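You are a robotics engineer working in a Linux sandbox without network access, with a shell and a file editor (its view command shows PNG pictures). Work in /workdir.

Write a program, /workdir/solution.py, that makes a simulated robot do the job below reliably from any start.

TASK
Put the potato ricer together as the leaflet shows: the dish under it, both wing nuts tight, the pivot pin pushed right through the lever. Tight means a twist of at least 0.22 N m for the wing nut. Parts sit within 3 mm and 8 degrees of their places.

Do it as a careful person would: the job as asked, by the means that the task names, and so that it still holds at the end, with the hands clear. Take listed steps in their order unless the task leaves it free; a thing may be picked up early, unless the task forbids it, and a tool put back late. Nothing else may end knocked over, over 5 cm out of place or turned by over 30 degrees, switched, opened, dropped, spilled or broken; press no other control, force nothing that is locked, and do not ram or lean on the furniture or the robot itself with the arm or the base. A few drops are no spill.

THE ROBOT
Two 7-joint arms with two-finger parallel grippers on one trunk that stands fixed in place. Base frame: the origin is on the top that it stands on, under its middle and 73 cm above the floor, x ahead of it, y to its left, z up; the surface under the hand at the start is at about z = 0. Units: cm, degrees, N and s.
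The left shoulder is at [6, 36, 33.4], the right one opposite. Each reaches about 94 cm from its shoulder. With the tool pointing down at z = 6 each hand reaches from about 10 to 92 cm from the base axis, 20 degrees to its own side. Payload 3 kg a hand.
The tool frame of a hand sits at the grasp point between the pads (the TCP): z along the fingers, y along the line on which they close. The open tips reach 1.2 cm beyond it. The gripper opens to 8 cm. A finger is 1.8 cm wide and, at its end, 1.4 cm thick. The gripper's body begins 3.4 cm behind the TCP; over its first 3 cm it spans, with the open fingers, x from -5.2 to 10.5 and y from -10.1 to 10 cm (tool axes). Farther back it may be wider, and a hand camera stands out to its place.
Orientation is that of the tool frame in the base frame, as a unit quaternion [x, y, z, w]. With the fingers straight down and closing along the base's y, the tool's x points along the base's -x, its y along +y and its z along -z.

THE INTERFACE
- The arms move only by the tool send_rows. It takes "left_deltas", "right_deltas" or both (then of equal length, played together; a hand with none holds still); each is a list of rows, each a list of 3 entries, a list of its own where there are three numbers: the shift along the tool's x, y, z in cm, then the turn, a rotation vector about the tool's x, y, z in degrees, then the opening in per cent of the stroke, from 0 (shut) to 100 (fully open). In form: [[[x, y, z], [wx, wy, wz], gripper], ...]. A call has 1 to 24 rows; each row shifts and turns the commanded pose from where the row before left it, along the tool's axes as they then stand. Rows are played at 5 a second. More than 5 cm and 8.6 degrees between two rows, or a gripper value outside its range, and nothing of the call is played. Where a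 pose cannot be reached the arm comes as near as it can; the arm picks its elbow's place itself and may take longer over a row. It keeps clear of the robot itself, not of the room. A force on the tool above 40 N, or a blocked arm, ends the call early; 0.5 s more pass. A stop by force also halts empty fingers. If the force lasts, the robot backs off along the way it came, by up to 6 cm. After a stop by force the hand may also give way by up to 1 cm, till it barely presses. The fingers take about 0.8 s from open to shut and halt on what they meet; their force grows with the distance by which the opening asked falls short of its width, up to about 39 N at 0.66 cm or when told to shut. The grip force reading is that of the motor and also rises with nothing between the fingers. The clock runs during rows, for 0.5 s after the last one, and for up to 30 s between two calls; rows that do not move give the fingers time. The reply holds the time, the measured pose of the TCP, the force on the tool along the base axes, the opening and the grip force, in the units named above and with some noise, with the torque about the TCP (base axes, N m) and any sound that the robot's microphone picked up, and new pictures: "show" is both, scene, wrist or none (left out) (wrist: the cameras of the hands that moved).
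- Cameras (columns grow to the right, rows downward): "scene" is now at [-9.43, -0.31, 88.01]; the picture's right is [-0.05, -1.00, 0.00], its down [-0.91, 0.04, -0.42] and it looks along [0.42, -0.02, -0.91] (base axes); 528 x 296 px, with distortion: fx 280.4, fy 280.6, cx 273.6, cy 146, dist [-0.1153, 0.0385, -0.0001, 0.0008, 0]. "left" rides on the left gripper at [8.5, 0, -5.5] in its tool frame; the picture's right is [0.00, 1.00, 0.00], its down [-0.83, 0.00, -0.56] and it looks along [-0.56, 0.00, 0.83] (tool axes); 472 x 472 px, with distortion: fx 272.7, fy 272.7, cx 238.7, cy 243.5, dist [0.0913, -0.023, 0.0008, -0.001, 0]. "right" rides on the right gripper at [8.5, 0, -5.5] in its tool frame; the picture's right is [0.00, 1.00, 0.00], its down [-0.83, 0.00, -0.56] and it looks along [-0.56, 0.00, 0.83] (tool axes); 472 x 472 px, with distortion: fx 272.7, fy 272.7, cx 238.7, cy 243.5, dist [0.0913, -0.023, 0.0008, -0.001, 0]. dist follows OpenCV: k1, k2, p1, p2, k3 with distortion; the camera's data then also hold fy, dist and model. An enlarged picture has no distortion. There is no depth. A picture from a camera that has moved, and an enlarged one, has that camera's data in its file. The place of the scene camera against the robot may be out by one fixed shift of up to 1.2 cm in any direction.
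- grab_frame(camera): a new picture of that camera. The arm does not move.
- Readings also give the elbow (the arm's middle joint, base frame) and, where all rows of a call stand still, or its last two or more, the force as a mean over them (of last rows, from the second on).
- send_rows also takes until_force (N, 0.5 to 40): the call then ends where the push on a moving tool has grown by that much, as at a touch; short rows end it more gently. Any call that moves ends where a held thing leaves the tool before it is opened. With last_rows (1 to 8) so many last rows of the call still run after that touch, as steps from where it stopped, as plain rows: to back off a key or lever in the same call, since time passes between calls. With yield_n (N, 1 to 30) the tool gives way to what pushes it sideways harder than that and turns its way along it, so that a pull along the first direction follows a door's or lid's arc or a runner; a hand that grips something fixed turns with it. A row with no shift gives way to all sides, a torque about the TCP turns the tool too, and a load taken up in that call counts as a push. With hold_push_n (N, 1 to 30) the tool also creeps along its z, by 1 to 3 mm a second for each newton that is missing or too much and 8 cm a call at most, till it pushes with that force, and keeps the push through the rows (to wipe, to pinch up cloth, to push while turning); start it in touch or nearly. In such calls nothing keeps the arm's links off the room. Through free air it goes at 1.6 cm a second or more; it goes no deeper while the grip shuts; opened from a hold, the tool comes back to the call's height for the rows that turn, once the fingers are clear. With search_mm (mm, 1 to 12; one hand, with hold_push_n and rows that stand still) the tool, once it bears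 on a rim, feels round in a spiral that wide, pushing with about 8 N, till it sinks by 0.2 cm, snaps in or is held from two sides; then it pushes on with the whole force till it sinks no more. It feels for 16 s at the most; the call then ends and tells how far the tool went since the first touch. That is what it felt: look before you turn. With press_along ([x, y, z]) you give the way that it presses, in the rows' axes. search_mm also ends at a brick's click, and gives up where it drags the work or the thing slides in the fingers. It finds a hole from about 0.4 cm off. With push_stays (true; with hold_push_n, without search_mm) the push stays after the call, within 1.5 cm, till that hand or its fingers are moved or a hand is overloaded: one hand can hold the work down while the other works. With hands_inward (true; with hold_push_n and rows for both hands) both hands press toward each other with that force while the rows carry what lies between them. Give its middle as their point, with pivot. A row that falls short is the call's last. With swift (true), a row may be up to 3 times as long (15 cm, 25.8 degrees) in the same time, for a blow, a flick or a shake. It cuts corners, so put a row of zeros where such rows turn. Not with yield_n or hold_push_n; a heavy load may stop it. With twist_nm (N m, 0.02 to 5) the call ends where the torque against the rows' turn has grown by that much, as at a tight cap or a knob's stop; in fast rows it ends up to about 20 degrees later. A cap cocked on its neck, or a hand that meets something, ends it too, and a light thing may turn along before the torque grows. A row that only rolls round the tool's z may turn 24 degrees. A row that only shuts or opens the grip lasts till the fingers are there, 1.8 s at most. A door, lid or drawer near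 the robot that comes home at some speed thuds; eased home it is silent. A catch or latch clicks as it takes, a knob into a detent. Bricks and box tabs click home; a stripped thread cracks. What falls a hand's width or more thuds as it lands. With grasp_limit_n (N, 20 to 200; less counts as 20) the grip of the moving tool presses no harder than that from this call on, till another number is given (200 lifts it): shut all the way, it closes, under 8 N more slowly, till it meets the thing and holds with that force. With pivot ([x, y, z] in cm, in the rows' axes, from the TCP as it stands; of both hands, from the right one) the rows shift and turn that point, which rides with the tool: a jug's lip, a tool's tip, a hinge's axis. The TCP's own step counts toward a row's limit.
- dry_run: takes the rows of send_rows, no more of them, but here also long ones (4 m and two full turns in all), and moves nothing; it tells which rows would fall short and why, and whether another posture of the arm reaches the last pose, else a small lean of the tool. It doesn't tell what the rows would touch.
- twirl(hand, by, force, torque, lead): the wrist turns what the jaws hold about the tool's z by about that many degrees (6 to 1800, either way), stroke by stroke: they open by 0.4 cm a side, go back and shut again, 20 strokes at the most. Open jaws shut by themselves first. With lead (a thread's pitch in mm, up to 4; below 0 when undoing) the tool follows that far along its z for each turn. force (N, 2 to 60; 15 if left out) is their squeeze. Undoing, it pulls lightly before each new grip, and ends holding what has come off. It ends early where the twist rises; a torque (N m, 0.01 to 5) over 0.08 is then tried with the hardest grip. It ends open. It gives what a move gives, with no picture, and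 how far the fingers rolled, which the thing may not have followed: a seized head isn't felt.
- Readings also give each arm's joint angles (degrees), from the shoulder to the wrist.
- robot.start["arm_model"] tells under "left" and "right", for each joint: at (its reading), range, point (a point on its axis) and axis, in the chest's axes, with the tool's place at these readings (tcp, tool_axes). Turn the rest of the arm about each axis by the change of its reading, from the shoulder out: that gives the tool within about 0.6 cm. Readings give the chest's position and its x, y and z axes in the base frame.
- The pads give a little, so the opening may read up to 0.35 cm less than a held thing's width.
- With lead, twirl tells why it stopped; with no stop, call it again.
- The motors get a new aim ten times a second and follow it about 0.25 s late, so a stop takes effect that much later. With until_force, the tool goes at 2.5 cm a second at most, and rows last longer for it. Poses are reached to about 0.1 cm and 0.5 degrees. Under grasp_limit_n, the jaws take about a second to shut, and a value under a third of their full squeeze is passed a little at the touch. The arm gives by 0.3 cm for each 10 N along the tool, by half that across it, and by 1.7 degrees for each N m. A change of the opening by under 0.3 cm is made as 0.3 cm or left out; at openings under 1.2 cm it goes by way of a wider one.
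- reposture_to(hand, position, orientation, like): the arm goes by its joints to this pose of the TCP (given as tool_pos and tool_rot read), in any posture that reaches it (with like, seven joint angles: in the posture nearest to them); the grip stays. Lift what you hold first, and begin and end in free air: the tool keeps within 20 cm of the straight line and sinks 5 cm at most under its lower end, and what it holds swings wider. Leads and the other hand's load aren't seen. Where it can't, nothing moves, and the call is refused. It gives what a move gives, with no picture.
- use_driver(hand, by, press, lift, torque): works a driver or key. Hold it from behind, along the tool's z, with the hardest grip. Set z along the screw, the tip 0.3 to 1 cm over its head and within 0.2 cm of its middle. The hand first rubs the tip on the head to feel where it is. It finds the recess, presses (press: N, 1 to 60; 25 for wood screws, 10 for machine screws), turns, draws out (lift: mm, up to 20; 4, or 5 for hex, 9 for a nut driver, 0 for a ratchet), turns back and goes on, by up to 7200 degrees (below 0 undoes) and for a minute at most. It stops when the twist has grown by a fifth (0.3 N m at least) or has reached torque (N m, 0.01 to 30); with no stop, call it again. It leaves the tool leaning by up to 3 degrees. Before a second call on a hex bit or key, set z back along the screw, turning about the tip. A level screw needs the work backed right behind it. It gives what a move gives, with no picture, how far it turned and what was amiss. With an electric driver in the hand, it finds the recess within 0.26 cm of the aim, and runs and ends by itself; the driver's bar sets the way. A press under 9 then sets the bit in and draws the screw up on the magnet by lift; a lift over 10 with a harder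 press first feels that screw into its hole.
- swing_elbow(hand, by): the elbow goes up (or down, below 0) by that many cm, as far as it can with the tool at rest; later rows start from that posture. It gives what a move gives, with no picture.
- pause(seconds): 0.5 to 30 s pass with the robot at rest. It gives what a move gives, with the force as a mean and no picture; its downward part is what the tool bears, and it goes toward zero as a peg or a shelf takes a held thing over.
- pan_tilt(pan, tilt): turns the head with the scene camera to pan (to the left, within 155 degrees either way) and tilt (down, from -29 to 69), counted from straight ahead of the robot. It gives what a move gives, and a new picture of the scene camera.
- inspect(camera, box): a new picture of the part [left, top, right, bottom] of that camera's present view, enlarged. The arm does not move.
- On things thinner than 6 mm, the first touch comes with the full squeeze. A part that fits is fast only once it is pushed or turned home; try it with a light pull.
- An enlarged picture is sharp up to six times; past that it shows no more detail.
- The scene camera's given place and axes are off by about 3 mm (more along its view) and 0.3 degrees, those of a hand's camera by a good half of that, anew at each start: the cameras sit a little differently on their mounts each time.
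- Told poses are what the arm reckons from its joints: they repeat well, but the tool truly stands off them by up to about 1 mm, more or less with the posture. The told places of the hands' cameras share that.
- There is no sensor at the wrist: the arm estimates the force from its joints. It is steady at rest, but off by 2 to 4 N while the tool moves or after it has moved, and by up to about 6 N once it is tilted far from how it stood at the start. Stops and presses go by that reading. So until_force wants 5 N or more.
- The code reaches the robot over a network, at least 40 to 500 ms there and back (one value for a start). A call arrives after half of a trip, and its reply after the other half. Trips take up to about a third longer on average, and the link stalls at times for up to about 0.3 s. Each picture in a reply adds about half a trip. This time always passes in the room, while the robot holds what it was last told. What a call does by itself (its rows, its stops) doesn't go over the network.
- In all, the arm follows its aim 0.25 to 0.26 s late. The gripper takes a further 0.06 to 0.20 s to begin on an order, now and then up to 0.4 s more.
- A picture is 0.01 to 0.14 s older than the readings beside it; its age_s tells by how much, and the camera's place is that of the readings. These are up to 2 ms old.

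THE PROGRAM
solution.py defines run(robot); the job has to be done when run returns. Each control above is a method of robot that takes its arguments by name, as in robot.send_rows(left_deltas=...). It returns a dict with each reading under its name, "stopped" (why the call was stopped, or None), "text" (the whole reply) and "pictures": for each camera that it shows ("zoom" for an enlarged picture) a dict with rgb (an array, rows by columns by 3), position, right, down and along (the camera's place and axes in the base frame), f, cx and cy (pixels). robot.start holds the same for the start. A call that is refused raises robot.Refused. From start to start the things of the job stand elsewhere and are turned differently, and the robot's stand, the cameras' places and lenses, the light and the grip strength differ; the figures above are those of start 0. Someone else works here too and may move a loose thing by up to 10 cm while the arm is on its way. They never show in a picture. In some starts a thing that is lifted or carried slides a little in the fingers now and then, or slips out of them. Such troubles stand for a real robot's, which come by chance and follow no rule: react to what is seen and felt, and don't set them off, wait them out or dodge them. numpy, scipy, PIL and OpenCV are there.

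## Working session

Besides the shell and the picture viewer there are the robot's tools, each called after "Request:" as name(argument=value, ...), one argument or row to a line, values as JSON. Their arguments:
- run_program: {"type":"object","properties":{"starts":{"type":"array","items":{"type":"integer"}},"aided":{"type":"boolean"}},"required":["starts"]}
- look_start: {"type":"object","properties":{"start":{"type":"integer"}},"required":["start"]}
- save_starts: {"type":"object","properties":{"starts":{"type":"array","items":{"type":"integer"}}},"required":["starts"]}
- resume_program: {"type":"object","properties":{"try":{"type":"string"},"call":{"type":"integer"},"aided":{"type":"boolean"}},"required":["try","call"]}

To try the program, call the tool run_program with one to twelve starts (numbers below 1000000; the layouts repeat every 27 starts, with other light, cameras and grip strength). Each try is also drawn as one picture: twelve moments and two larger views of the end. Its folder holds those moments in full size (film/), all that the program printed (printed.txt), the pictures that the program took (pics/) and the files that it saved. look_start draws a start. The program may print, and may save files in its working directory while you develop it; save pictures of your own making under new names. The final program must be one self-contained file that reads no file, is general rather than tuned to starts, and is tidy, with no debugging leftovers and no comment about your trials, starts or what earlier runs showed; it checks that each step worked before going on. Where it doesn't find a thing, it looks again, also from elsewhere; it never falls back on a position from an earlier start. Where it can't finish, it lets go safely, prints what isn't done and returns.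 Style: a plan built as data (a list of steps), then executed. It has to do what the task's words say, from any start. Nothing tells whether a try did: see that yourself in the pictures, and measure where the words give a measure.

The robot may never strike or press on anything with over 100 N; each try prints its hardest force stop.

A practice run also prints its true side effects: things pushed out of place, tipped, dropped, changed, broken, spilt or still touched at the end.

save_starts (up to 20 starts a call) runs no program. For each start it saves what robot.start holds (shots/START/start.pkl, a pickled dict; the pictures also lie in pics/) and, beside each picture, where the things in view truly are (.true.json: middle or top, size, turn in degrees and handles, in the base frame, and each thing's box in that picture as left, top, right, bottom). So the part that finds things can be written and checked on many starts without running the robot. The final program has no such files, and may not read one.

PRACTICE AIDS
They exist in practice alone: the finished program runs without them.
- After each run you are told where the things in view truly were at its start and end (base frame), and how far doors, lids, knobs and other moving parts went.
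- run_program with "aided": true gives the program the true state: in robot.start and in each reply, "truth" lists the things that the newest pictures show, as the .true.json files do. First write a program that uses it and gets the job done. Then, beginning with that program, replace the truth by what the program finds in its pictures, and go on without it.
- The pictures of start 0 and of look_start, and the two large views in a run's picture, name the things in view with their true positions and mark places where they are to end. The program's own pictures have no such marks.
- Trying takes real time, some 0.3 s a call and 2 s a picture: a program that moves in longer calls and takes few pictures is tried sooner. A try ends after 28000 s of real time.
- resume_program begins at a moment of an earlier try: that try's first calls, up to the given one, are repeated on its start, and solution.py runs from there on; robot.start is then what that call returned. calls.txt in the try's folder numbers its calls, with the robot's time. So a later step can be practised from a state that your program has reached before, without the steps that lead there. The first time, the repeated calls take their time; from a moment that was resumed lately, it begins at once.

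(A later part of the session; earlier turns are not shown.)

```bash
cd /workdir; cat dev/src/j_job.py
```

```text
# ---------------------------------------------------------------- the steps

Site = namedtuple("Site", "cost post path in_way")
HOVER = 3.5
THREAD_PITCH = 0.125
NUT_SEAT = SHOULDER_HEIGHT + 1
TURNING_HEIGHT = NUT_SEAT + 1.7
TIGHT = 0.75
PIN_SEAT = PIVOT @ shift(1.17, 0, -1)
PINNED_WIDTH = 4.82
TRIES = 8


def trail(pose, post, goal):
    """The poses that the stand goes through when it is drawn by one post, trailing on its far edge."""
    lead, tail, poses = carry(pose, post * X), carry(pose, -np.sign(post) * 9.5 * X), [pose]
    for point in np.linspace(lead, goal, 2 + int(length(goal - lead) / 2))[1:]:
        heading = unit(point - tail)
        tail = point - heading * (POST + 9.5)
        along = heading * np.sign(post)
        poses.append(flat(*(point - heading * POST)[:2], np.degrees(np.arctan2(along[1], along[0]))))
    return poses


def footprint(path, border=0.0):
    plate = grid(np.linspace(-1, 1, 16) * (9.5 + border), np.linspace(-1, 1, 10) * (5.75 + border), [0])
    return np.vstack([carry(pose, plate) for pose in path])


class Job:
    """The steps of the assembly."""

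    def __init__(self, robot):
        self.room = Room()
        self.body = Body(robot, self.room)
        self.arms = {side: Arm(self.body, side) for side in SIDES}
        self.eyes = Eyes(self.body, self.arms)
        self.hands = Hands(self.room, self.arms, self.eyes)

    def get_ready(self):
        """Take the hands up and out of the way, and check their cameras."""
        self.body.call("pan_tilt", pan=0, tilt=HEAD_TILT)
        for side, arm in self.arms.items():
            out = (arm.pose[:3, 3] - SHOULDER * MIRROR[side]) * (1, 1, 0)
            raised = shift(z=40 - arm.pose[2, 3]) @ arm.pose
            arm.attempt(raised, frame(unit(out) * min(0, 45 - length(out))) @ raised)
        for arm in sorted(self.arms.values(), key=lambda each: abs(each.pose[1, 3])):
            arm.rest()
            arm.calibrate()

    def survey(self):
        self.eyes.survey()

    def sites(self):
        """The places to which the stand could be drawn, the best first."""
        stand, found = self.room.stand, []
        fixed = cKDTree(np.vstack([self.room.clutter, FIXTURES.cloud, self.room.leaflet.cloud()])[:, :2])
        margin = min(3, fixed.query(footprint([stand.pose])[:, :2])[0].min() - 0.3)
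        for post, bend, distance in itertools.product((-POST, POST), range(-40, 41, 10), range(0, 40, 2)):
            goal = carry(stand.pose, post * X + np.sign(post) * distance * rotation(Z, bend) @ X)
            path = trail(stand.pose, post, goal) if distance else [stand.pose]
            swept = cKDTree(footprint(path)[:, :2])
            if fixed.query(swept.data)[0].min() > margin:
                in_way = [each for each in self.room.loose()
                          if distance and swept.query(each.cloud()[:, :2])[0].min() < 1.6]
                x = path[-1][0, 3]
                cost = (reach_penalty(carry(path[-1], np.outer((-POST, POST), X))).sum() + 4 * len(in_way)
                        + 1.5 * max(0, 25 - x, x - 31) + abs(bend) / 20 + distance / 20)
                found.append(Site(cost, post, path, in_way))
        return sorted(found, key=lambda site: site.cost)

    def place_stand(self):
        """Draw the stand to where both hands can work on it, clearing its way first."""
        stand = self.room.stand
        for _ in range(12):
            site, holder = self.sites()[0], self.hands.holder()
            print("site", round(site.cost, 1), site.path[-1][:2, 3], round(yaw_of(site.path[-1])), [each.name for each in site.in_way])  # DEBUG
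            in_way = [holder.held] if holder else site.in_way
            if in_way:
                first = min(in_way, key=lambda each: length(each.pose[:2, 3] - site.path[-1][:2, 3]))
                self.hands.put_aside(first, footprint(site.path, 2))
            elif self.draw_stand(site):
                stand.pose = stand.nearest(stand.pose, self.room.leaflet.pose)
                return
        raise Trouble("the stand could not be brought within reach")

    def draw_stand(self, site):
        """Take the stand by a stud and draw it along; tells whether it has come to its site."""
        stand, expected, paths = self.room.stand, self.room.stand.pose, []
        for flip, pitch in itertools.product((90, 270), either_way(PITCHES[:3])):
            grip = shift(site.post, 0, STUD_HEIGHT - 0.8) @ turn(Z, flip) @ DOWN @ turn(Y, pitch)
            poses = [shift(z=7) @ stand.pose] + site.path[::3] + site.path[-1:]
            paths.append(((pitch / 10) ** 2, [pose @ grip for pose in poses]))
        arm, (_, first, *_) = self.hands.reach(paths, 3.5, [stand])
        grasp = Grasp(0, inverse(stand.pose) @ first, 0.75, 3.5)
        if self.eyes.locate(arm, stand) and apart(expected, stand.pose)[0] < 2:
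            if len(site.path) == 1:
                return True
            path = [stand.pose @ inverse(expected) @ pose @ grasp.pose for pose in site.path]
            arm.move(shift(z=7) @ path[0])
            self.hands.straddle(arm, stand, path[0])
            self.hands.close_on(arm, stand, grasp)
            arm.attempt(*[shift(z=0.8) @ pose for pose in path], path[-1], stride=1)
            stand.pose = level(arm.pose @ inverse(grasp.pose))
            arm.grip(grasp.opening)
            arm.withdraw()
            if self.eyes.locate(arm, stand):
                return apart(site.path[-1], stand.pose)[0] < 4
        self.eyes.seek(stand)
        return False

    def next_part(self, name, seat):
        holder, place = self.hands.holder(), carry(self.room.stand.pose, seat[:3, 3])
        if holder and (holder.held.name != name or holder.regrip):
            self.hands.put_aside(holder.held)
        elif holder:
            return holder.held
        return min((each for each in self.room.loose() if each.name == name),
                   key=lambda each: length(each.pose[:3, 3] - place))

    def fit_part(self, name, seat, entry, guide, fall=0.0, slack=0.3, shoulder=0.0):
        """Lower a part on to its seat, aiming by a guide. It first meets the others at the height of entry. It may have
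        to pass a shoulder, or be let go for a fall, so far over its seat; stopped within slack, it slides on by itself."""
        stand, thing = self.room.stand, self.next_part(name, seat)
        release = shift(z=fall) @ seat
        depth, least = entry - release[2, 3], POOR_MATCH
        arm = self.hands.fetch(thing, Goal(thing.alike(stand.pose @ release), depth + HOVER))
        try:
            for attempt in itertools.count():
                hover = arm.pose
                self.eyes.gauge_stand(arm, *guide)
                short = self.hands.lower(arm, stand.pose @ release, depth, not fall and slack < 1, shoulder)
                steady = self.eyes.gauge_hold(arm)
                if short < (slack if attempt else 0.3) and (steady or sits(thing, stand.pose @ release)):
                    break
                arm.move(shift(z=hover[2, 3] - arm.pose[2, 3]) @ arm.pose, stride=1)
                if attempt == 2 or not self.eyes.gauge_hold(arm):
                    arm.regrip = attempt == 2
                    raise Trouble(f"the {name} does not go down to its seat")
        except Slip:
            least = CLEAR_MATCH * 0.8
        self.hands.let_go(arm, thing, stand.pose @ seat)
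        self.eyes.check_seat(arm, thing, min(slack + fall, depth), least)
        thing.fitted = True

    def tighten(self, post):
        """Turn the wing nut on a post down until it is tight."""
        nut = min(self.room.named("nut"), key=lambda each: length((each.pose - self.room.stand.pose @ post)[:2, 3]))
        grasp = grasps("nut")[0]._replace(opening=4.8)
        firsts = [flat(*nut.pose[:2, 3], yaw, TURNING_HEIGHT) @ DOWN for yaw in range(0, 360, 20)]
        paths = [(0, [shift(z=7) @ first] + [first @ turn(Z, roll) for roll in range(0, 211, 30)]) for first in firsts]
        arm, (_, first, *_) = self.hands.reach(paths, grasp.opening, [nut])
        arm.move(shift(z=4) @ first)
        self.eyes.gauge_nut(arm, nut)
        first = frame((*nut.pose[:2, 3], TURNING_HEIGHT), first[:3, :3])
        roll = yaw_of(inverse(first) @ nut.pose @ grasp.pose) % 180
        arm.move(*[shift(z=4) @ first @ turn(Z, angle) for angle in (roll / 2, roll)])
        self.hands.straddle(arm, nut, first @ turn(Z, roll))
        self.hands.close_on(arm, nut, grasp)
        self.wind(arm, first, roll)
        arm.roll(-15, 5)
        arm.grip(grasp.opening)
        arm.move(shift(z=4) @ arm.pose, stride=1)
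        self.eyes.gauge_nut(arm, nut)
        if nut.pose[2, 3] > NUT_SEAT + 0.35:
            raise Trouble("the wing nut is not down on the bridge")

    def wind(self, arm, first, roll):
        """Turn the gripped wing nut half a turn at a time, from a roll beyond the first tool pose, till it is tight.
        Each new grip is taken halfway toward where the nut has drawn the hand."""
        for _ in range(24):
            stopped = arm.roll(180 - roll, 15, THREAD_PITCH, twist_nm=0.3)
            print("stroke", _, stopped, arm.pose[:3, 3], arm.reading("moment"), arm.reading("wrist_force"), arm.width)  # DEBUG
            roll, drawn = 180, arm.pose
            if stopped:
                arm.roll(-15, 5)
                if arm.roll(45, 2.5, twist_nm=TIGHT):
                    print("top up", arm.reading("moment"), arm.width, mark())  # DEBUG
                    return
                roll = (yaw_of(inverse(first) @ arm.pose) + 45) % 360 - 45
            arm.grip(arm.grasp.opening)
            if roll > 160:
                roll -= 180
                if arm.roll(-180, 22.5, twist_nm=0.6):
                    raise Trouble("the fingers caught on something beside the wing nut")
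            centre = np.r_[(drawn + arm.pose)[:2, 3] / 2, TURNING_HEIGHT]
            arm.send([arm.row(np.r_[carry(inverse(arm.pose), centre), 0, 0, 0])])
            arm.grip(0)
            if not 0.4 < arm.width < 2.9:
                raise Trouble("the fingers lost the wing nut")
        raise Trouble("the wing nut does not get tight")

    def line_up_lever(self):
        """Slide the lever along its slots till its eye is in line with the holes in the bridge."""
        lever, grasp = self.room.named("lever")[0], grasps("lever")[0]
        seat = self.room.stand.pose @ SEATS["lever"]
        paths = [(each.cost, [seat @ shift(0, 1.5, rise) @ each.pose for rise in (5, 0)])
                 for each in grasps("lever") if each.width == grasp.width and each.cost < 10]
        arm, (_, end) = self.hands.reach(paths, grasp.opening, [lever])
        grip = inverse(seat) @ end
        for _ in range(4):
            self.eyes.gauge_stand(arm, *BY_BRIDGE)
            self.eyes.gauge_lever(arm, lever)
            seat = self.room.stand.pose @ SEATS["lever"]
            error = (inverse(seat) @ lever.pose)[1, 3]
            if abs(error) < 0.15:
                return
            start, end = seat @ grip, seat @ shift(y=-error) @ grip
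            arm.move(shift(z=4) @ start)
            self.hands.straddle(arm, lever, start)
            self.hands.close_on(arm, lever, grasp)
            arm.attempt(shift(z=0.3) @ start, shift(z=0.3) @ end, end, stride=0.3, until_force=TOUCH)
            self.hands.let_go(arm, lever, seat @ shift(y=(arm.pose - end)[:3, 3] @ seat[:3, 1]))
        raise Trouble("the eye of the lever does not line up")

    def start_pin(self):
        """Put the pivot pin through the near cheek of the bridge and on into the lever's eye."""
        bridge, pin = self.room.named("bridge")[0], self.next_part("pin", PIN_SEAT)
        arm = self.hands.fetch(pin, Goal([bridge.pose @ PIN_SEAT @ shift(3)], HOVER))
        for _ in range(3):
            hover = arm.pose
            self.eyes.gauge_stand(arm, *BY_BRIDGE)
            end, way = bridge.pose @ PIN_SEAT @ inverse(arm.hold), -bridge.pose[:3, 0]
            start = frame(-2.9 * way) @ end
            arm.move(shift(z=2) @ start, start, stride=1)
            short = self.hands.insert(arm, end, way, True)
            if short < 1.1:
                self.hands.let_go(arm, pin, bridge.pose @ PIN_SEAT @ shift(max(0, short)))
                pin.fitted = True
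                return
            arm.move(frame(way * (short - 2.9)) @ arm.pose, stride=0.5)
            arm.move(hover, stride=1)
            self.eyes.gauge_hold(arm)
        arm.regrip = True
        raise Trouble("the pin does not go into its hole")

    def press_pin(self):
        """Squeeze the pin home between the fingers, one on its head and one behind the far cheek."""
        bridge, pin = self.room.named("bridge")[0], self.room.named("pin")[0]
        if not pin.fitted:
            self.start_pin()
        middle = 0.96 + (inverse(bridge.pose @ PIN_SEAT) @ pin.pose)[0, 3] / 4
        grips = [(pitch, PIVOT @ shift(middle, 0, 0.2) @ turn(Z, flip) @ DOWN @ turn(Y, pitch))
                 for flip in (90, 270) for pitch in either_way(PITCHES[:3])]
        paths = [((pitch / 10) ** 2, [shift(z=rise) @ bridge.pose @ grip for rise in (6, 0)]) for pitch, grip in grips]
        arm, (_, end) = self.hands.reach(paths, FULL_OPENING, [pin])
        grip = inverse(bridge.pose) @ end
        self.eyes.gauge_stand(arm, *BY_BRIDGE)
        arm.move(shift(z=6) @ bridge.pose @ grip)
        self.hands.straddle(arm, pin, bridge.pose @ grip)
        arm.grip(0)
        self.body.call("pause", seconds=1)
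        short = arm.width - PINNED_WIDTH
        print("pressed", arm.width, arm.reading("wrist_force"), mark())  # DEBUG
        arm.grip(FULL_OPENING)
        if short < -0.6:
            pin.fitted, pin.lost = False, True
            raise Trouble("the pin has dropped out")
        pin.pose = bridge.pose @ PIN_SEAT @ shift(max(0, short))
        if short > 0.22:
            raise Trouble("the pin is not home")

    def clear_hands(self):
        for arm in self.arms.values():
            arm.rest()

    def back_off(self):
        """After trouble, take the hands up from the work, and remember where they failed."""
        for arm in self.arms.values():
            if arm.task is not None:
                self.room.mishaps.append((arm.side, arm.task))
            with contextlib.suppress(Trouble):
                if arm.way_out and not arm.held:
                    arm.grip(min(FULL_OPENING, max(arm.opening, arm.width + 2)))
                arm.withdraw()

    def perform(self, step):
        """Do one step. After trouble, find what is lost and begin anew, with narrower margins if there was no room."""
        self.room.caution = 1.0
        for left in range(TRIES - 1, -1, -1):
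            for arm in self.arms.values():
                arm.task = None
            try:
                for thing in self.room.loose():
                    if thing.lost:
                        self.eyes.seek(thing)
                return step.action(self, **step.arguments)
            except Trouble as trouble:
                print(f"While trying to {step.title}: {trouble}.")
                if isinstance(trouble, NoRoom):
                    self.room.caution = max(0.25, self.room.caution / 2)
                self.back_off()
                if not left:
                    raise

    def give_up(self):
        """Put down what is held, if need be on what lies right under it, and take the hands away."""
        for let_go in (self.hands.put_aside, self.hands.set_down):
            with contextlib.suppress(Trouble):
                if self.hands.holder():
                    let_go(self.hands.holder().held)
        with contextlib.suppress(Trouble):
            self.clear_hands()


# ---------------------------------------------------------------- the plan

Step = namedtuple("Step", "title action arguments")
SEATS = {name: shift(z=height) for name, height in dict(
    stand=0, posts=0, dish=1.5, cradle=7.05, sieve=7.4, barrel=7.7, plunger=7.7, bridge=SHOULDER_HEIGHT).items()}
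SEATS["lever"] = SEATS["bridge"] @ PIVOT @ inverse(LEVER_EYE)
BY_BRIDGE = ("bridge", SEATS["bridge"])


def fitting(title, name, entry, guide, **more):
    return Step(title, Job.fit_part, dict(name=name, seat=SEATS[name], entry=entry, guide=(guide, SEATS[guide]), **more))


def threading(title, name, post, height, **more):
    return Step(title, Job.fit_part,
                dict(name=name, seat=shift(z=height) @ post, entry=STUD_HEIGHT, guide=("post", post), **more))


PLAN = [
    Step("get ready", Job.get_ready, {}),
    Step("find the parts", Job.survey, {}),
    Step("set the stand within reach", Job.place_stand, {}),
    fitting("put the dish in its ring", "dish", 1.8, "stand"),
    threading("slip on the first spacer", "spacer", POSTS[0], 1.5, fall=9.3, slack=4.0),
    threading("slip on the second spacer", "spacer", POSTS[1], 1.5, fall=9.3, slack=4.0),
    fitting("slide the cradle down the posts", "cradle", STUD_HEIGHT, "posts", slack=7.5, shoulder=8.75),
    fitting("put the sieve in the cradle", "sieve", 8.0, "cradle"),
    fitting("put the barrel in the sieve", "barrel", 9.3, "sieve"),
    fitting("put the plunger in the barrel", "plunger", 13.6, "barrel", slack=4.5),
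    fitting("put the bridge on the posts", "bridge", 18.5, "posts"),
    threading("put on the first wing nut", "nut", POSTS[0], 17.55),
    Step("tighten the first wing nut", Job.tighten, dict(post=POSTS[0])),
    threading("put on the second wing nut", "nut", POSTS[1], 17.55),
    Step("tighten the second wing nut", Job.tighten, dict(post=POSTS[1])),
    fitting("lay the lever in the bridge", "lever", 20.6, "bridge", slack=0.9),
    Step("line up the eye of the lever", Job.line_up_lever, {}),
    Step("put the pivot pin in", Job.start_pin, {}),
    Step("press the pivot pin home", Job.press_pin, {}),
    Step("take the hands away", Job.clear_hands, {}),
]


def run(robot):
    job = Job(robot)
    for index, step in enumerate(PLAN):
        if checkpoint(job, index, step):  # DEBUG
            continue  # DEBUG
        try:
            job.perform(step)
        except Trouble:
            job.give_up()
            print(f"Not done: {'; '.join(each.title for each in PLAN[index:])}.")
            return
    print("The potato ricer is put together.")
```

```bash
cd /workdir; cat dev/src/i_hands.py; cat dev/rec.py; tail -30 runs/053_start79/dbg.txt
```

```text
# ---------------------------------------------------------------- carrying

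Grasp = namedtuple("Grasp", "cost pose width opening rough dangle", defaults=[False, 0.0])
Goal = namedtuple("Goal", "poses hover rough", defaults=[False])
Carry = namedtuple("Carry", "cost grasp way")
TOUCH = 7.0
TIP_GAP = 0.25
PITCHES = (0, 15, 30, 45, 60)


def either_way(angles):
    return [sign * angle for angle in angles for sign in ((-1, 1) if angle else (1,))]


def off_table(pose, opening, gap=TIP_GAP):
    """A tool pose, raised as far as the fingertips need."""
    return shift(z=max(0, gap - tip_height(pose, opening))) @ pose


@functools.lru_cache(None)
def grasps(name, rough=False):
    """The ways to hold a part, with or without the rough ones, the handiest first. Taken from above by one end, it
    may swivel between the pads and dangle at its full length."""
    model, found = MODELS[name], []
    grips = [(grip, (0,) if name in LEDGES else PITCHES) for grip in GRIPS[name] + ROUGH_GRIPS.get(name, []) * rough]
    for grip, pitches in grips + RIGHTING_GRIPS.get(name, []) * rough:
        cost, yaw, point, lean, width, opening = grip
        flips = (0,) if model.symmetry != 1 and not any(point[:2]) else (0, 180)
        for flip, pitch in itertools.product(flips, either_way(pitches)):
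            pose = turn(Z, yaw) @ frame(point) @ turn(X, lean) @ DOWN @ turn(Z, flip) @ turn(Y, pitch)
            if max(pitches) < 90 and abs(lean) < 45:
                pose = off_table(pose, opening, LEDGES.get(name, TIP_GAP))
            inside = carry(inverse(pose), model.cloud)
            dangle = length(inside[:, ::2]).max() if max(pitches) < 90 and length(point[:2]) > 6 else 0.0
            if box_gap(HAND_BOXES, inside).min() > 0.25:
                found.append(Grasp(cost + 2 * (pitch / 15) ** 2, pose, width, opening, grip not in GRIPS[name], dangle))
    return sorted(found, key=lambda grasp: grasp.cost)


def is_tight(grasp):
    """Whether the jaws hardly open wider than the part, so that they have to slide on to it from its side."""
    return grasp.opening - grasp.width < 0.5


def stances(thing, grasp):
    """The tool poses in which a part can be gripped from above as it lies, each with the part's pose in the hand."""
    found = []
    flips = [np.eye(4)] + [flip for name, flip in FLIPS.items() if name == thing.name]
    for pose in (each for flip in flips for each in thing.alike(thing.pose @ flip)):
        exact = pose @ grasp.pose
        if exact[2, 2] < -0.4 and abs(exact[2, 1]) < 0.42:
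            if grasp.rough:
                levelling = rotation(unit(np.cross(Z, exact[:3, 1])), np.degrees(np.arcsin(exact[2, 1])))
                exact = frame(exact[:3, 3], levelling @ exact[:3, :3])
            end = off_table(exact, grasp.opening)
            gaps = (box_gap(finger_boxes(grasp.opening), carry(inverse(shift(z=rise) @ end), thing.cloud())).min()
                    for rise in range(4))
            if end[2, 3] < exact[2, 3] + 1.3 and (tilt_of(pose) < 20 or is_tight(grasp) or min(gaps) > 0.1):
                found.append((end, inverse(end) @ pose))
    return found


def delivery(arm, pose):
    """The tool pose that brings the held part to a pose; one that swivels is left to level itself on the table."""
    return off_table(pose @ (arm.grasp.pose if arm.grasp.rough else inverse(arm.hold)), arm.grasp.opening)


def leaning(thing, place, lean):
    """The poses in which a part touches the table at a place, leaning by a turn in any direction."""
    leant = shift(z=-carry(lean, thing.model.cloud)[:, 2].min()) @ lean
    spun = thing.alike(leant) if thing.model.symmetry else [leant]
    return [place @ turn(Z, yaw) @ pose for yaw in range(0, 360, 30) for pose in spun]


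def reach_penalty(points, near=36.0, far=68.0):
    """By how much points on the table lie out of easy reach, for each arm."""
    radii = np.array([length((points - SHOULDER * MIRROR[side])[..., :2]) for side in SIDES])
    return np.clip(near - radii, 0, None) + np.clip(radii - far, 0, None)


class Hands:
    """Picks parts up and puts them down."""

    def __init__(self, room, arms, eyes):
        self.room, self.arms, self.eyes = room, arms, eyes

    def holder(self):
        return next((arm for arm in self.arms.values() if arm.held), None)

    def plan(self, thing, goal, skip=()):
        """The arm, grasp and way down that serve best to take a part and bring it to its goal, if any; or None."""
        spaces = {side: Space(self.room, side, [thing, *skip]) for side in SIDES}
        plan = Carry(np.inf, None, None)
        for grasp, side in itertools.product(grasps(thing.name, goal is None or goal.rough), SIDES):
            if grasp.cost + 2 >= plan.cost:
                break
            ends = [end for end, _ in stances(thing, grasp)]
            hover = 5.5 + max([0] + [thing.cloud()[:, 2].max() - end[2, 3] for end in ends])
            there = spaces[side].from_above(ends, hover, grasp.opening)
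            if there and grasp.cost + there.cost < plan.cost:
                back = there._replace(cost=0) if goal is None else spaces[side].from_above(
                    [off_table(pose @ grasp.pose, grasp.opening) for pose in goal.poses], goal.hover, grasp.opening)
                if back and grasp.cost + there.cost + back.cost < plan.cost:
                    plan = Carry(grasp.cost + there.cost + back.cost, grasp, there)
        print("plan", thing.name, plan.way and plan.way.side, round(plan.cost, 1), plan.grasp and plan.grasp.cost)  # DEBUG
        return plan if plan.way else None

    def start_on(self, way, opening):
        """Bring a hand to hover over the end of a way, with the other one out of its way: the arm."""
        self.arms[other(way.side)].rest()
        self.arms[way.side].enter(way, opening)
        return self.arms[way.side]

    def reach(self, paths, opening, skip):
        """Bring a hand to the start of the best of some paths, each a cost and tool poses: the arm and those poses."""
        spaces = [Space(self.room, side, skip) for side in SIDES]
        ways = [(cost, space.follow(poses, opening)) for space in spaces for cost, poses in paths]
        way = cheapest(way._replace(cost=way.cost + cost) for cost, way in ways if way)
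        if way is None:
            raise NoRoom(f"no hand reaches the {skip[0].name}")
        arm = self.start_on(way._replace(poses=way.poses[:2]), opening)
        arm.task = way.poses[-1]
        return arm, way.poses

    def aim(self, thing, goal):
        """Bring a hand right over a part: the arm, its grasp and its stance; None if there is no way."""
        for _ in range(6):
            if thing.lost:
                self.eyes.seek(thing)
            plan = self.plan(thing, goal)
            if plan is None:
                return None
            grasp, (*_, above, planned) = plan.grasp, plan.way.poses
            arm = self.start_on(plan.way, grasp.opening)
            for end, hold in stances(thing, grasp) if self.eyes.locate(arm, thing) else []:
                poses = [shift(z=above[2, 3] - planned[2, 3]) @ end, end]
                if np.less(apart(planned, end), (2.5, 9)).all() and Space(self.room, arm.side, [thing]).follow(
                        poses, grasp.opening):
                    arm.move(poses[0])
                    return arm, grasp, (end, hold)
        raise Trouble(f"found no way to take the {thing.name}")

    def straddle(self, arm, thing, end):
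        arm.task = end
        if not arm.attempt(end, stride=0.5, until_force=10) and arm.pose[2, 3] > end[2, 3] + 0.25:
            raise Trouble(f"the fingers met something on the way to the {thing.name}")

    def close_on(self, arm, thing, grasp):
        arm.grasp = grasp
        arm.grip(0)
        print("grip", thing.name, arm.width, arm.reading("finger_force"))  # DEBUG
        if abs(arm.width - grasp.width) > min(0.6, 0.6 * grasp.width):
            if arm.width < 0.1 and thing in self.room.loose():
                self.eyes.miss(thing)
            arm.grip(grasp.opening)
            raise Trouble(f"the fingers did not close properly on the {thing.name}")

    def take(self, thing, goal):
        """Pick a part up so that it can be brought to its goal: the arm that holds it, or None if none can."""
        aimed = self.aim(thing, goal)
        if aimed is None:
            return None
        arm, grasp, (end, hold) = aimed
        if is_tight(grasp):
            self.straddle(arm, thing, frame(-1.8 * unit(end[:3, 2] * (1, 1, 0))) @ end)
        self.straddle(arm, thing, end)
        if not self.eyes.still_there(arm, thing):
            raise Trouble(f"the {thing.name} was not seen between the fingers")
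        self.close_on(arm, thing, grasp)
        arm.held, arm.hold, arm.regrip = thing, hold, False
        arm.withdraw()
        self.eyes.gauge_hold(arm)
        return arm

    def bring(self, arm, goal):
        """Bring the held part to hover over its goal; tells whether there is a way."""
        for _ in range(3):
            ends, hover = [delivery(arm, pose) for pose in goal.poses], max(goal.hover, arm.grasp.dangle + 3)
            way = Space(self.room, arm.side, [arm.held]).from_above(ends, hover, arm.grasp.opening)
            if way is None:
                return False
            self.start_on(way, 0)
            if arm.grasp.rough or self.eyes.gauge_hold(arm):
                break
        return True

    def insert(self, arm, end, way, feel):
        """Push the held part gently along a way till the tool is at its end, feeling round for the hole where it is
        stopped, if asked to; tells how far it stayed short."""
        def short():
            return (end - arm.pose)[:3, 3] @ way

        for _ in range(8):
            before = short()
            arm.attempt(frame(-way * before) @ end, frame(way * 0.25) @ end, stride=0.3, until_force=TOUCH)
            print("lower", arm.held.name, round(short(), 2), (arm.pose - end)[:3, 3], arm.reading("wrist_force"), mark())  # DEBUG
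            if short() > 0.3 and feel:
                arm.send([arm.row()] * 2, hold_push_n=TOUCH, search_mm=3, press_along=(way @ arm.pose[:3, :3]).tolist())
                print("felt", arm.held.name, round(short(), 2), (arm.pose - end)[:3, 3], arm.reading("wrist_force"), mark())  # DEBUG
                end = frame(way * short()) @ arm.pose
            if short() < 0.3 or short() > before - 0.3 or feel:
                break
        return short()

    def ease_over(self, arm, meeting):
        """Work the held part down over the shoulders of the posts, which it meets at a tool pose, in small circles.
        Tells whether it has passed both; left hanging on one, it tilts, and would jam further down."""
        circles = [frame(0.13 * rotation(Z, 45 * row) @ X + (0.35 - row / 22) * Z) @ meeting for row in range(24)]
        passed = (arm.attempt(circles[0], stride=0.3, until_force=TOUCH)
                  and arm.attempt(*circles[1:], shift(z=-0.7) @ meeting, until_force=2 * TOUCH))
        print("eased", passed, arm.reading("wrist_force"), mark())  # DEBUG
        return passed and self.eyes.gauge_hold(arm) and tilt_of(arm.held.pose) < 4

    def lower(self, arm, seat, entry, feel=False, shoulder=0.0):
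        """Lower the held part to its seat, gently from the height of entry over it on, and past a shoulder at some
        height over it, if any; tells how far it stayed short."""
        end = delivery(arm, arm.held.nearest(seat, arm.held.pose))
        arm.move(shift(z=entry + 0.5) @ end, stride=1)
        if shoulder and not self.ease_over(arm, shift(z=shoulder) @ end):
            return shoulder
        return self.insert(arm, end, -Z, feel)

    def lay_out(self, arm, place):
        """Bring a dangling part to lie over a place, in an arc round its far end; tells whether that went well."""
        end = delivery(arm, place)
        along = np.cross(end[:3, 1], Z)
        far = max((carry(place, arm.held.model.cloud) - end[:3, 3]) @ along, key=abs)
        arc = [frame(far * (1 - np.cos(angle)) * along + (abs(far) * np.sin(angle) + 0.5) * Z) @ end
               for angle in np.radians(range(90, 0, -10))]
        return (Space(self.room, arm.side, [arm.held]).follow(arc[::2], arm.grasp.opening)
                and arm.attempt(*arc, stride=1, until_force=2 * TOUCH))

    def let_go(self, arm, thing, pose):
        arm.held = None
        self.room.put(thing, thing.nearest(pose, thing.pose))
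        arm.grip(arm.grasp.opening)
        upright = abs(arm.pose[2, 1]) < 0.5 and arm.pose[2, 2] < -0.45
        arm.move(shift(z=4) @ arm.pose if upright else arm.pose @ shift(z=-4), stride=1)

    def free_places(self, thing, keep_clear):
        """Upright poses on the table where a part is out of the way and in easy reach, the best first."""
        taken = np.vstack([self.room.unusable, keep_clear, FIXTURES.cloud]
                          + [each.cloud() for each in self.room.present(thing)])
        tree = cKDTree(taken[:, :2])
        spots = grid(np.arange(8.0, 62, 2), np.arange(-70.0, 71, 2), [0])
        spots = spots[(self.room.wall_gap(spots) > 8 + thing.model.radius) & (tree.query(spots[:, :2])[0] > 3)]
        turns = range(0, 360 // thing.model.symmetry, 45) if thing.model.symmetry else [0]
        poses = [flat(x, y, yaw_of(thing.pose) + yaw) for x, y, _ in spots for yaw in turns]
        gaps = np.array([tree.query(carry(pose, thing.model.cloud[::5])[:, :2])[0].min() for pose in poses])
        places = np.array(poses)[:, :3, 3]
        reach = reach_penalty(places)
        costs = ((reach + reach_penalty(thing.pose[None, :3, 3]) / 2).min(0) + reach.max(0).clip(0, 20) / 4
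                 + 2 * np.clip(6 - gaps, 0, None) + length(places - thing.pose[:3, 3]) / 30
                 + np.clip(22 - length(places - self.room.stand.pose[:3, 3]), 0, None) / 2
                 + np.clip(18 + thing.model.radius - places[:, 0], 0, None))
        chosen = []
        for index in np.argsort(costs):
            if gaps[index] > 2.5 and all(max(np.divide(apart(poses[index], each), (6, 60))) > 1 for each in chosen):
                chosen.append(poses[index])
                if len(chosen) == 8:
                    break
        return chosen

    def uncover(self, thing, keep_clear):
        """Move the neighbours that keep the hands from a part."""
        if thing.lost:
            self.eyes.seek(thing)
        near = sorted((each for each in self.room.loose() if each is not thing and not each.lost),
                      key=lambda each: length(each.pose[:3, 3] - thing.pose[:3, 3]))[:4]
        sets = (group for count in range(3) for group in itertools.combinations(near, count))
        for group in sets:
            if self.plan(thing, None, group) and all(self.plan(each, None) for each in group):
                for each in group:
                    self.put_aside(each, np.vstack([keep_clear, carry(level(thing.pose), circle(10, 0, 2)[:, :3])]))
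                return
        if self.room.caution < 1:
            self.eyes.verify(thing)
        raise NoRoom(f"no hand can get at the {thing.name}")

    def put_aside(self, thing, keep_clear=NOWHERE):
        """Stand a part on a free spot of the table, or lay it there as nearly upright as the hand can."""
        if not self.holder():
            self.uncover(thing, keep_clear)
        leans = [lean for lean in HALFWAY.get(thing.name, []) if tilt_of(lean) < tilt_of(thing.pose) + 15]
        for lean, place in itertools.product([None] + leans, self.free_places(thing, keep_clear)):
            poses = thing.alike(place) if lean is None else leaning(thing, place, lean)
            goal = Goal(poses, 6.0, rough=True)
            arm = self.holder() or self.take(thing, goal)
            if arm and self.bring(arm, goal):
                place = min(poses, key=lambda pose: apart(delivery(arm, pose), arm.pose)[1])
                if (not arm.grasp.dangle or self.lay_out(arm, place)) and self.lower(arm, place, 1.5) < 1.5:
                    self.let_go(arm, thing, place)
                    thing.lost = lean is not None
                    print("aside", thing.name, place[:2, 3], round(tilt_of(place)), mark())  # DEBUG
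                    return
                arm.withdraw()
        raise NoRoom(f"found no place to put the {thing.name} down")

    def set_down(self, thing):
        """Lower the held part straight down till it rests on something, and let it go."""
        arm = self.holder()
        arm.way_out = arm.pose[2, 3]
        arm.attempt(shift(z=-thing.cloud()[:, 2].min()) @ arm.pose, stride=0.5, until_force=TOUCH)
        self.let_go(arm, thing, thing.pose)

    def fetch(self, thing, goal):
        """Bring a part to hover over its goal, by way of the table if it takes another grasp: the arm that holds it."""
        for _ in range(3):
            arm = self.holder() or self.take(thing, goal)
            if arm and not arm.grasp.rough and self.bring(arm, goal):
                return arm
            self.put_aside(thing)
        raise NoRoom(f"found no way to bring the {thing.name} to its place")

# ==== DEV ONLY ====
import pickle, time as _time, traceback
_dbg=open('dbg.txt','w'); _print=print
def print(*a,**k):
    k.pop('file',None); _print(*a,file=_dbg,flush=True,**k)
    if str(a[0]).startswith(('While','Not done','The potato')): _print(*a)
np.set_printoptions(precision=2, suppress=True, linewidth=200)
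NAMES={'ricer stand':'stand','mash dish':'dish','spacer tube':'spacer','ricer cradle':'cradle','ricing sieve':'sieve','ricer barrel':'barrel','ricer plunger':'plunger','ricer bridge':'bridge','ricer lever':'lever','pivot pin':'pin','wing nut':'nut','ricer leaflet':'leaflet'}
def true_pose(t):
    n=NAMES[t['name']]; c=t['centre']; P=flat(c[0],c[1],t['yaw'],t['foot_top_z'][0])
    return P@{'bridge':shift(0,-0.35),'pin':shift(0.1),'leaflet':turn(Z,0)@shift(0,-9.65)}.get(n,np.eye(4))
class Rec:
    def __init__(s,robot):
        s.tag=''; s.r=robot; s.start={**({k:v for k,v in pickle.load(open('/workdir/runs/%s/ckpt%d.pkl'%RESUME,'rb'))['readings'].items()} if RESUME else {}),'pictures':{},**robot.start}; s.Refused=robot.Refused; s.log=[]; s.truth=[]; s.add('start',{},robot.start); s.tag=''
    def add(s,name,kw,r):
        e={k:v for k,v in r.items() if k!='pictures'}
        e['pictures']={c:{k:(cv2.imencode('.png',v)[1] if k=='rgb' else v) for k,v in p.items()} for c,p in (r.get('pictures') or {}).items()}
        s.log.append((name,kw,e,getattr(s,'tag','')))
        for t in r.get('truth') or []:
            if t['name'] not in NAMES: continue
            same=[u for u in s.truth if u['name']==t['name']]
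            if t['name'] in('spacer tube','wing nut'):
                same.sort(key=lambda u:length(np.subtract(u['centre'],t['centre'])))
                if len(same)<2 and same and length(np.subtract(same[0]['centre'],t['centre']))>1: same=[]
            if same: s.truth.remove(same[0])
            s.truth.append(t)
    def __getattr__(s,name):
        def f(**kw):
            try: r=getattr(s.r,name)(**kw)
            except s.Refused as e:
                s.log.append((name,kw,{'refused':str(e)},s.tag)); print('   #%d REFUSED'%(len(s.log)-1),name,e); raise
            s.add(name,kw,r)
            odd=[l for l in r.get('text','').split('\n') if not l.startswith(('left_','right_','chest','head pan','time','right joints','left joints','stops so far','taken','stopped in')) and l.strip() and 'of its own' not in l]
            if r.get('stopped') or odd: print('   #%d'%(len(s.log)-1),name,(r.get('stopped') or '')[:90],'|'.join(odd)[:200])
            return r
        return f
    def save(s): pickle.dump(s.log,open('log.pkl','wb'))
REC=[]
def mark(): return '#%d cpu %.0f'%(len(REC[0].log)-1,_time.process_time()) if REC else ''
def note(label,thing,score):
    ts=[t for e in (REC[0].log[-1][2],) for t in e.get('truth') or [] if NAMES.get(t['name'])==thing.name] if REC else []
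    if not ts: print('  ',label,thing.name,'%.2f'%score,thing.pose[:3,3],round(yaw_of(thing.pose),1),'tilt %.1f'%tilt_of(thing.pose),mark()); return
    t=min(ts,key=lambda t:length(np.subtract(t['centre'],thing.pose[:3,3]))); P=true_pose(t); sy=thing.model.symmetry
    print('  ',label,thing.name,'%.2f'%score,'err',(thing.pose-P)[:3,3],'yaw %.1f'%((yaw_of(thing.pose)-yaw_of(P)+180/sy)%(360/sy)-180/sy) if sy else '','tilt %.1f/%s'%(tilt_of(thing.pose),t['tilt']),mark())
RESUME=None; STOP_AT=99
def checkpoint(job,index,step):
    """saves the state before each step; with RESUME=(run, step) skips to it"""
    if index>=STOP_AT: return True
    if RESUME and index<=RESUME[1]:
        if index<RESUME[1]: return True
        S=pickle.load(open('/workdir/runs/%s/ckpt%d.pkl'%RESUME,'rb')); R=job.room
        R.things=[Thing(n,p) for n,p,_,_ in S['things']]
        for t,(_,_,f,l) in zip(R.things,S['things']): t.fitted,t.lost=f,l
        R.clutter,R.unusable,R.mishaps,job.eyes.mistaken=S['room']; job.body.lenses=S['lenses']
        for h,a in job.arms.items(): a.opening,a.mount,a.way_out=S[h]
        job.body.note({**S['readings'],**{k:v for k,v in job.body.readings.items() if k!='pictures'}})
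    print('==',index,step.title,job.body.readings['time'],mark())
    if REC:
        R=job.room; S=dict(things=[(t.name,t.pose,t.fitted,t.lost) for t in R.things],room=(R.clutter,R.unusable,R.mishaps,job.eyes.mistaken),lenses=job.body.lenses,readings={k:v for k,v in job.body.readings.items() if k!='pictures'})
        for h,a in job.arms.items(): S[h]=(a.opening,a.mount,a.way_out)
        pickle.dump(S,open('ckpt%d.pkl'%index,'wb'))
work=run
def run(robot):
    rec=Rec(robot); REC[:]=[rec]
    try: work(rec)
    except Exception: print(traceback.format_exc()); _print(traceback.format_exc()[-300:])
    rec.save()
def sync(rec,room):
    room.things=[Thing(NAMES[t['name']],true_pose(t)) for t in rec.truth]
hold found 0.7824042866484332
hold sieve [ 0.13 -0.01  0.42 -0.51 -0.03 -2.51] 0.81
   held sieve 0.81 err [ 0.04 -0.02  0.  ]  tilt 0.1/0 #5 cpu 7
   #7 send_rows stopped in row 9 (right hand): the force on the tool changed by as much as was asked; the  
lower sieve 0.02 [ 0.02 -0.07  0.02] [-1.0, -0.9, 0.0] #7 cpu 7
aside sieve [ 52. -14.] 0 #9 cpu 7
plan sieve None inf None
plan sieve None inf None
plan sieve None inf None
plan sieve None inf None
plan sieve None inf None
plan sieve None inf None
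plan sieve None inf None
plan sieve None inf None
plan sieve right 9.3 0.0
   located sieve 0.78 err [0.01 0.   0.  ]  tilt 0.0/0 #13 cpu 14
there sieve [-0.   -0.01  0.05 -0.49 -0.17  0.03] 0.7 #16 cpu 14
grip sieve 0.31 39.9
hold sieve [-0.06  0.   -0.09  0.28 -0.01 -0.47] 0.76
   held sieve 0.76 err [-0.12  0.04  0.01]  tilt 0.4/0 #19 cpu 16
hold sieve [ 0.01 -0.    0.01  0.12 -0.08  0.08] 0.73
   held sieve 0.73 err [-0.04  0.06  0.03]  tilt 0.4/0 #22 cpu 17
guide cradle [ 0.12 -0.01  0.03 -0.    0.01 -0.15] 0.56
   stand stand 0.56 err [-0.04 -0.06  0.  ] yaw 0.0 tilt 0.0/0 #23 cpu 18
lower sieve -0.04 [ 0.09  0.   -0.04] [-3.2, -2.3, 4.9] #25 cpu 18
hold sieve [-0.01 -0.03 -0.03 -0.56  0.1  -0.92] 0.72
   held sieve 0.72 err [-0.01 -0.09  0.13]  tilt 0.6/1 #26 cpu 19
seat sieve [ 0.04  0.07  0.07 -0.37  0.69  0.01] 0.81
   seated sieve 0.81 err [-0.14  0.04  0.  ]  tilt 0.0/0 #29 cpu 19
The potato ricer is put together.
```

Request:
resume_program(
  try="044_start79",
  call=221,
  aided=true,
)

```text
start 79: the program ran to its end; ended at 488 s after 30 calls; force stops 1, the hardest at 40 N; side effects: none; picture: runs/054_start79/film.png
truly, at the start (base frame, cm): ricer stand middle [24.7, 33.2, 9.2], turned -64.0 degrees; spacer tube middle [32.4, 56.1, 2.8], turned -75.0 degrees; ricer cradle middle [41.1, 60.3, 0.5], turned -87.0 degrees; ricing sieve middle [41.6, 39.2, 1.0], turned -82.0 degrees; ricer barrel middle [40.8, 26.7, 3.0], turned -87.0 degrees; ricer plunger middle [36.2, 14.8, 5.5], turned -103.0 degrees; ricer bridge middle [19.2, 10.8, 2.4], turned -84.0 degrees; ricer lever middle [35.2, -6.5, 0.9], turned -88.0 degrees; pivot pin middle [46.1, 16.0, 1.0], turned -72.0 degrees; wing nut middle [32.3, 66.1, 1.0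], turned -113.0 degrees; wing nut middle [49.1, 5.6, 1.0], turned -92.0 degrees; ricer leaflet middle [58.5, 42.0, 13.3], turned -88.0 degrees
truly, at the end (base frame, cm): ricer stand middle [36.5, 8.0, 9.2], turned -64.0 degrees; mash dish middle [36.4, 8.0, 3.7], turned -146.0 degrees; spacer tube middle [39.6, 1.7, 4.3], turned 174.0 degrees; spacer tube middle [33.4, 14.3, 4.3], turned -138.0 degrees; ricer cradle middle [36.4, 8.0, 7.5], turned 116.0 degrees; ricing sieve middle [23.3, 70.7, 1.0], turned 65.0 degrees; ricer barrel middle [40.8, 26.7, 3.0], turned -87.0 degrees; ricer plunger middle [58.0, -2.1, 5.5], turned -143.0 degrees; ricer bridge middle [19.2, 10.8, 2.4], turned -84.0 degrees; ricer lever middle [35.2, -6.5, 0.9], turned -88.0 degrees; pivot pin middle [46.1, 16.0, 1.0], turned -72.0 degrees; wing nut middle [32.3, 66.1, 1.0], turned -113.0 degrees
Not done: put the sieve in the cradle; put the barrel in the sieve; put the plunger in the barrel; put the bridge on the posts; put on the first wing nut; tighten the first wing nut; put on the second wing nut; tighten the second wing nut; lay the lever in the bridge; line up the eye of the lever; put the pivot pin in; press the pivot pin home; take the hands away.
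```

```bash
cd /workdir; cat runs/054_start79/dbg.txt | cut -c1-260 | head -80; cat runs/054_start79/calls.txt | tail -40 | cut -c1-200
```

```text
== 7 put the sieve in the cradle 411.0 #0 cpu 0
hold found 0.7837719176833804
hold sieve [0.   0.   0.   0.14 0.09 0.04] 0.78
   held sieve 0.78 err [0.01 0.09 0.22]  tilt 0.1/1 #6 cpu 6
   #8 send_rows stopped in row 9 (right hand): the force on the tool changed by as much as was asked; the  
lower sieve 0.03 [0.07 0.09 0.03] [-1.0, -1.4, 0.9] #8 cpu 6
plan sieve None inf None
plan sieve None inf None
plan sieve None inf None
plan sieve None inf None
plan sieve left 31.4 6.968888888888889
   located sieve 0.75 err [0.09 0.06 0.  ]  tilt 0.0/0 #16 cpu 11
there sieve [ 0.21  0.09  0.06 -0.   -0.04 -0.01] 0.72 #20 cpu 11
grip sieve 7.68 39.8
hold sieve [-0.03  0.02 -0.04 -0.29 -0.32 -0.15] 0.73
   held sieve 0.73 err [-0.06  0.08  0.05]  tilt 0.2/0 #23 cpu 13
   #26 send_rows stopped in row 7 (left hand): the force on the tool passed its limit at 40 N (the readings the left wrist leant on something, up to 30 N
   #28 send_rows stopped in row 2 (left hand): the arm was blocked; the commanded pose is now the measured  the left wrist leant on something, up to 13 N
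Not done: put the sieve in the cradle; put the barrel in the sieve; put the plunger in the barrel; put the bridge on the posts; put on the first wing nut; tighten the first wing nut; put on the second wing nut; tighten the second wing nut; lay the lever in the
212 396.1 s inspect
213 396.6 s inspect
214 397.0 s inspect
215 397.4 s inspect
216 397.9 s inspect
217 398.3 s inspect
218 398.8 s inspect
219 399.2 s inspect
220 410.8 s reposture_to
221 411.0 s inspect
222 411.4 s inspect
223 418.8 s reposture_to
224 422.0 s reposture_to
225 425.1 s reposture_to
226 427.2 s send_rows
227 427.6 s inspect
228 431.5 s send_rows
229 434.4 s send_rows
230 435.6 s send_rows
231 437.4 s send_rows
232 444.2 s send_rows
233 447.1 s reposture_to
234 449.4 s reposture_to
235 453.7 s reposture_to
236 455.7 s send_rows
237 456.0 s inspect
238 457.3 s send_rows
239 460.5 s send_rows
240 462.1 s send_rows
241 462.4 s inspect
242 464.5 s send_rows
243 467.1 s send_rows
244 467.4 s inspect
245 474.4 s reposture_to
246 476.2 s send_rows
247 478.6 s send_rows
248 480.1 s send_rows
249 481.2 s send_rows
250 483.2 s send_rows
251 487.6 s reposture_to
```

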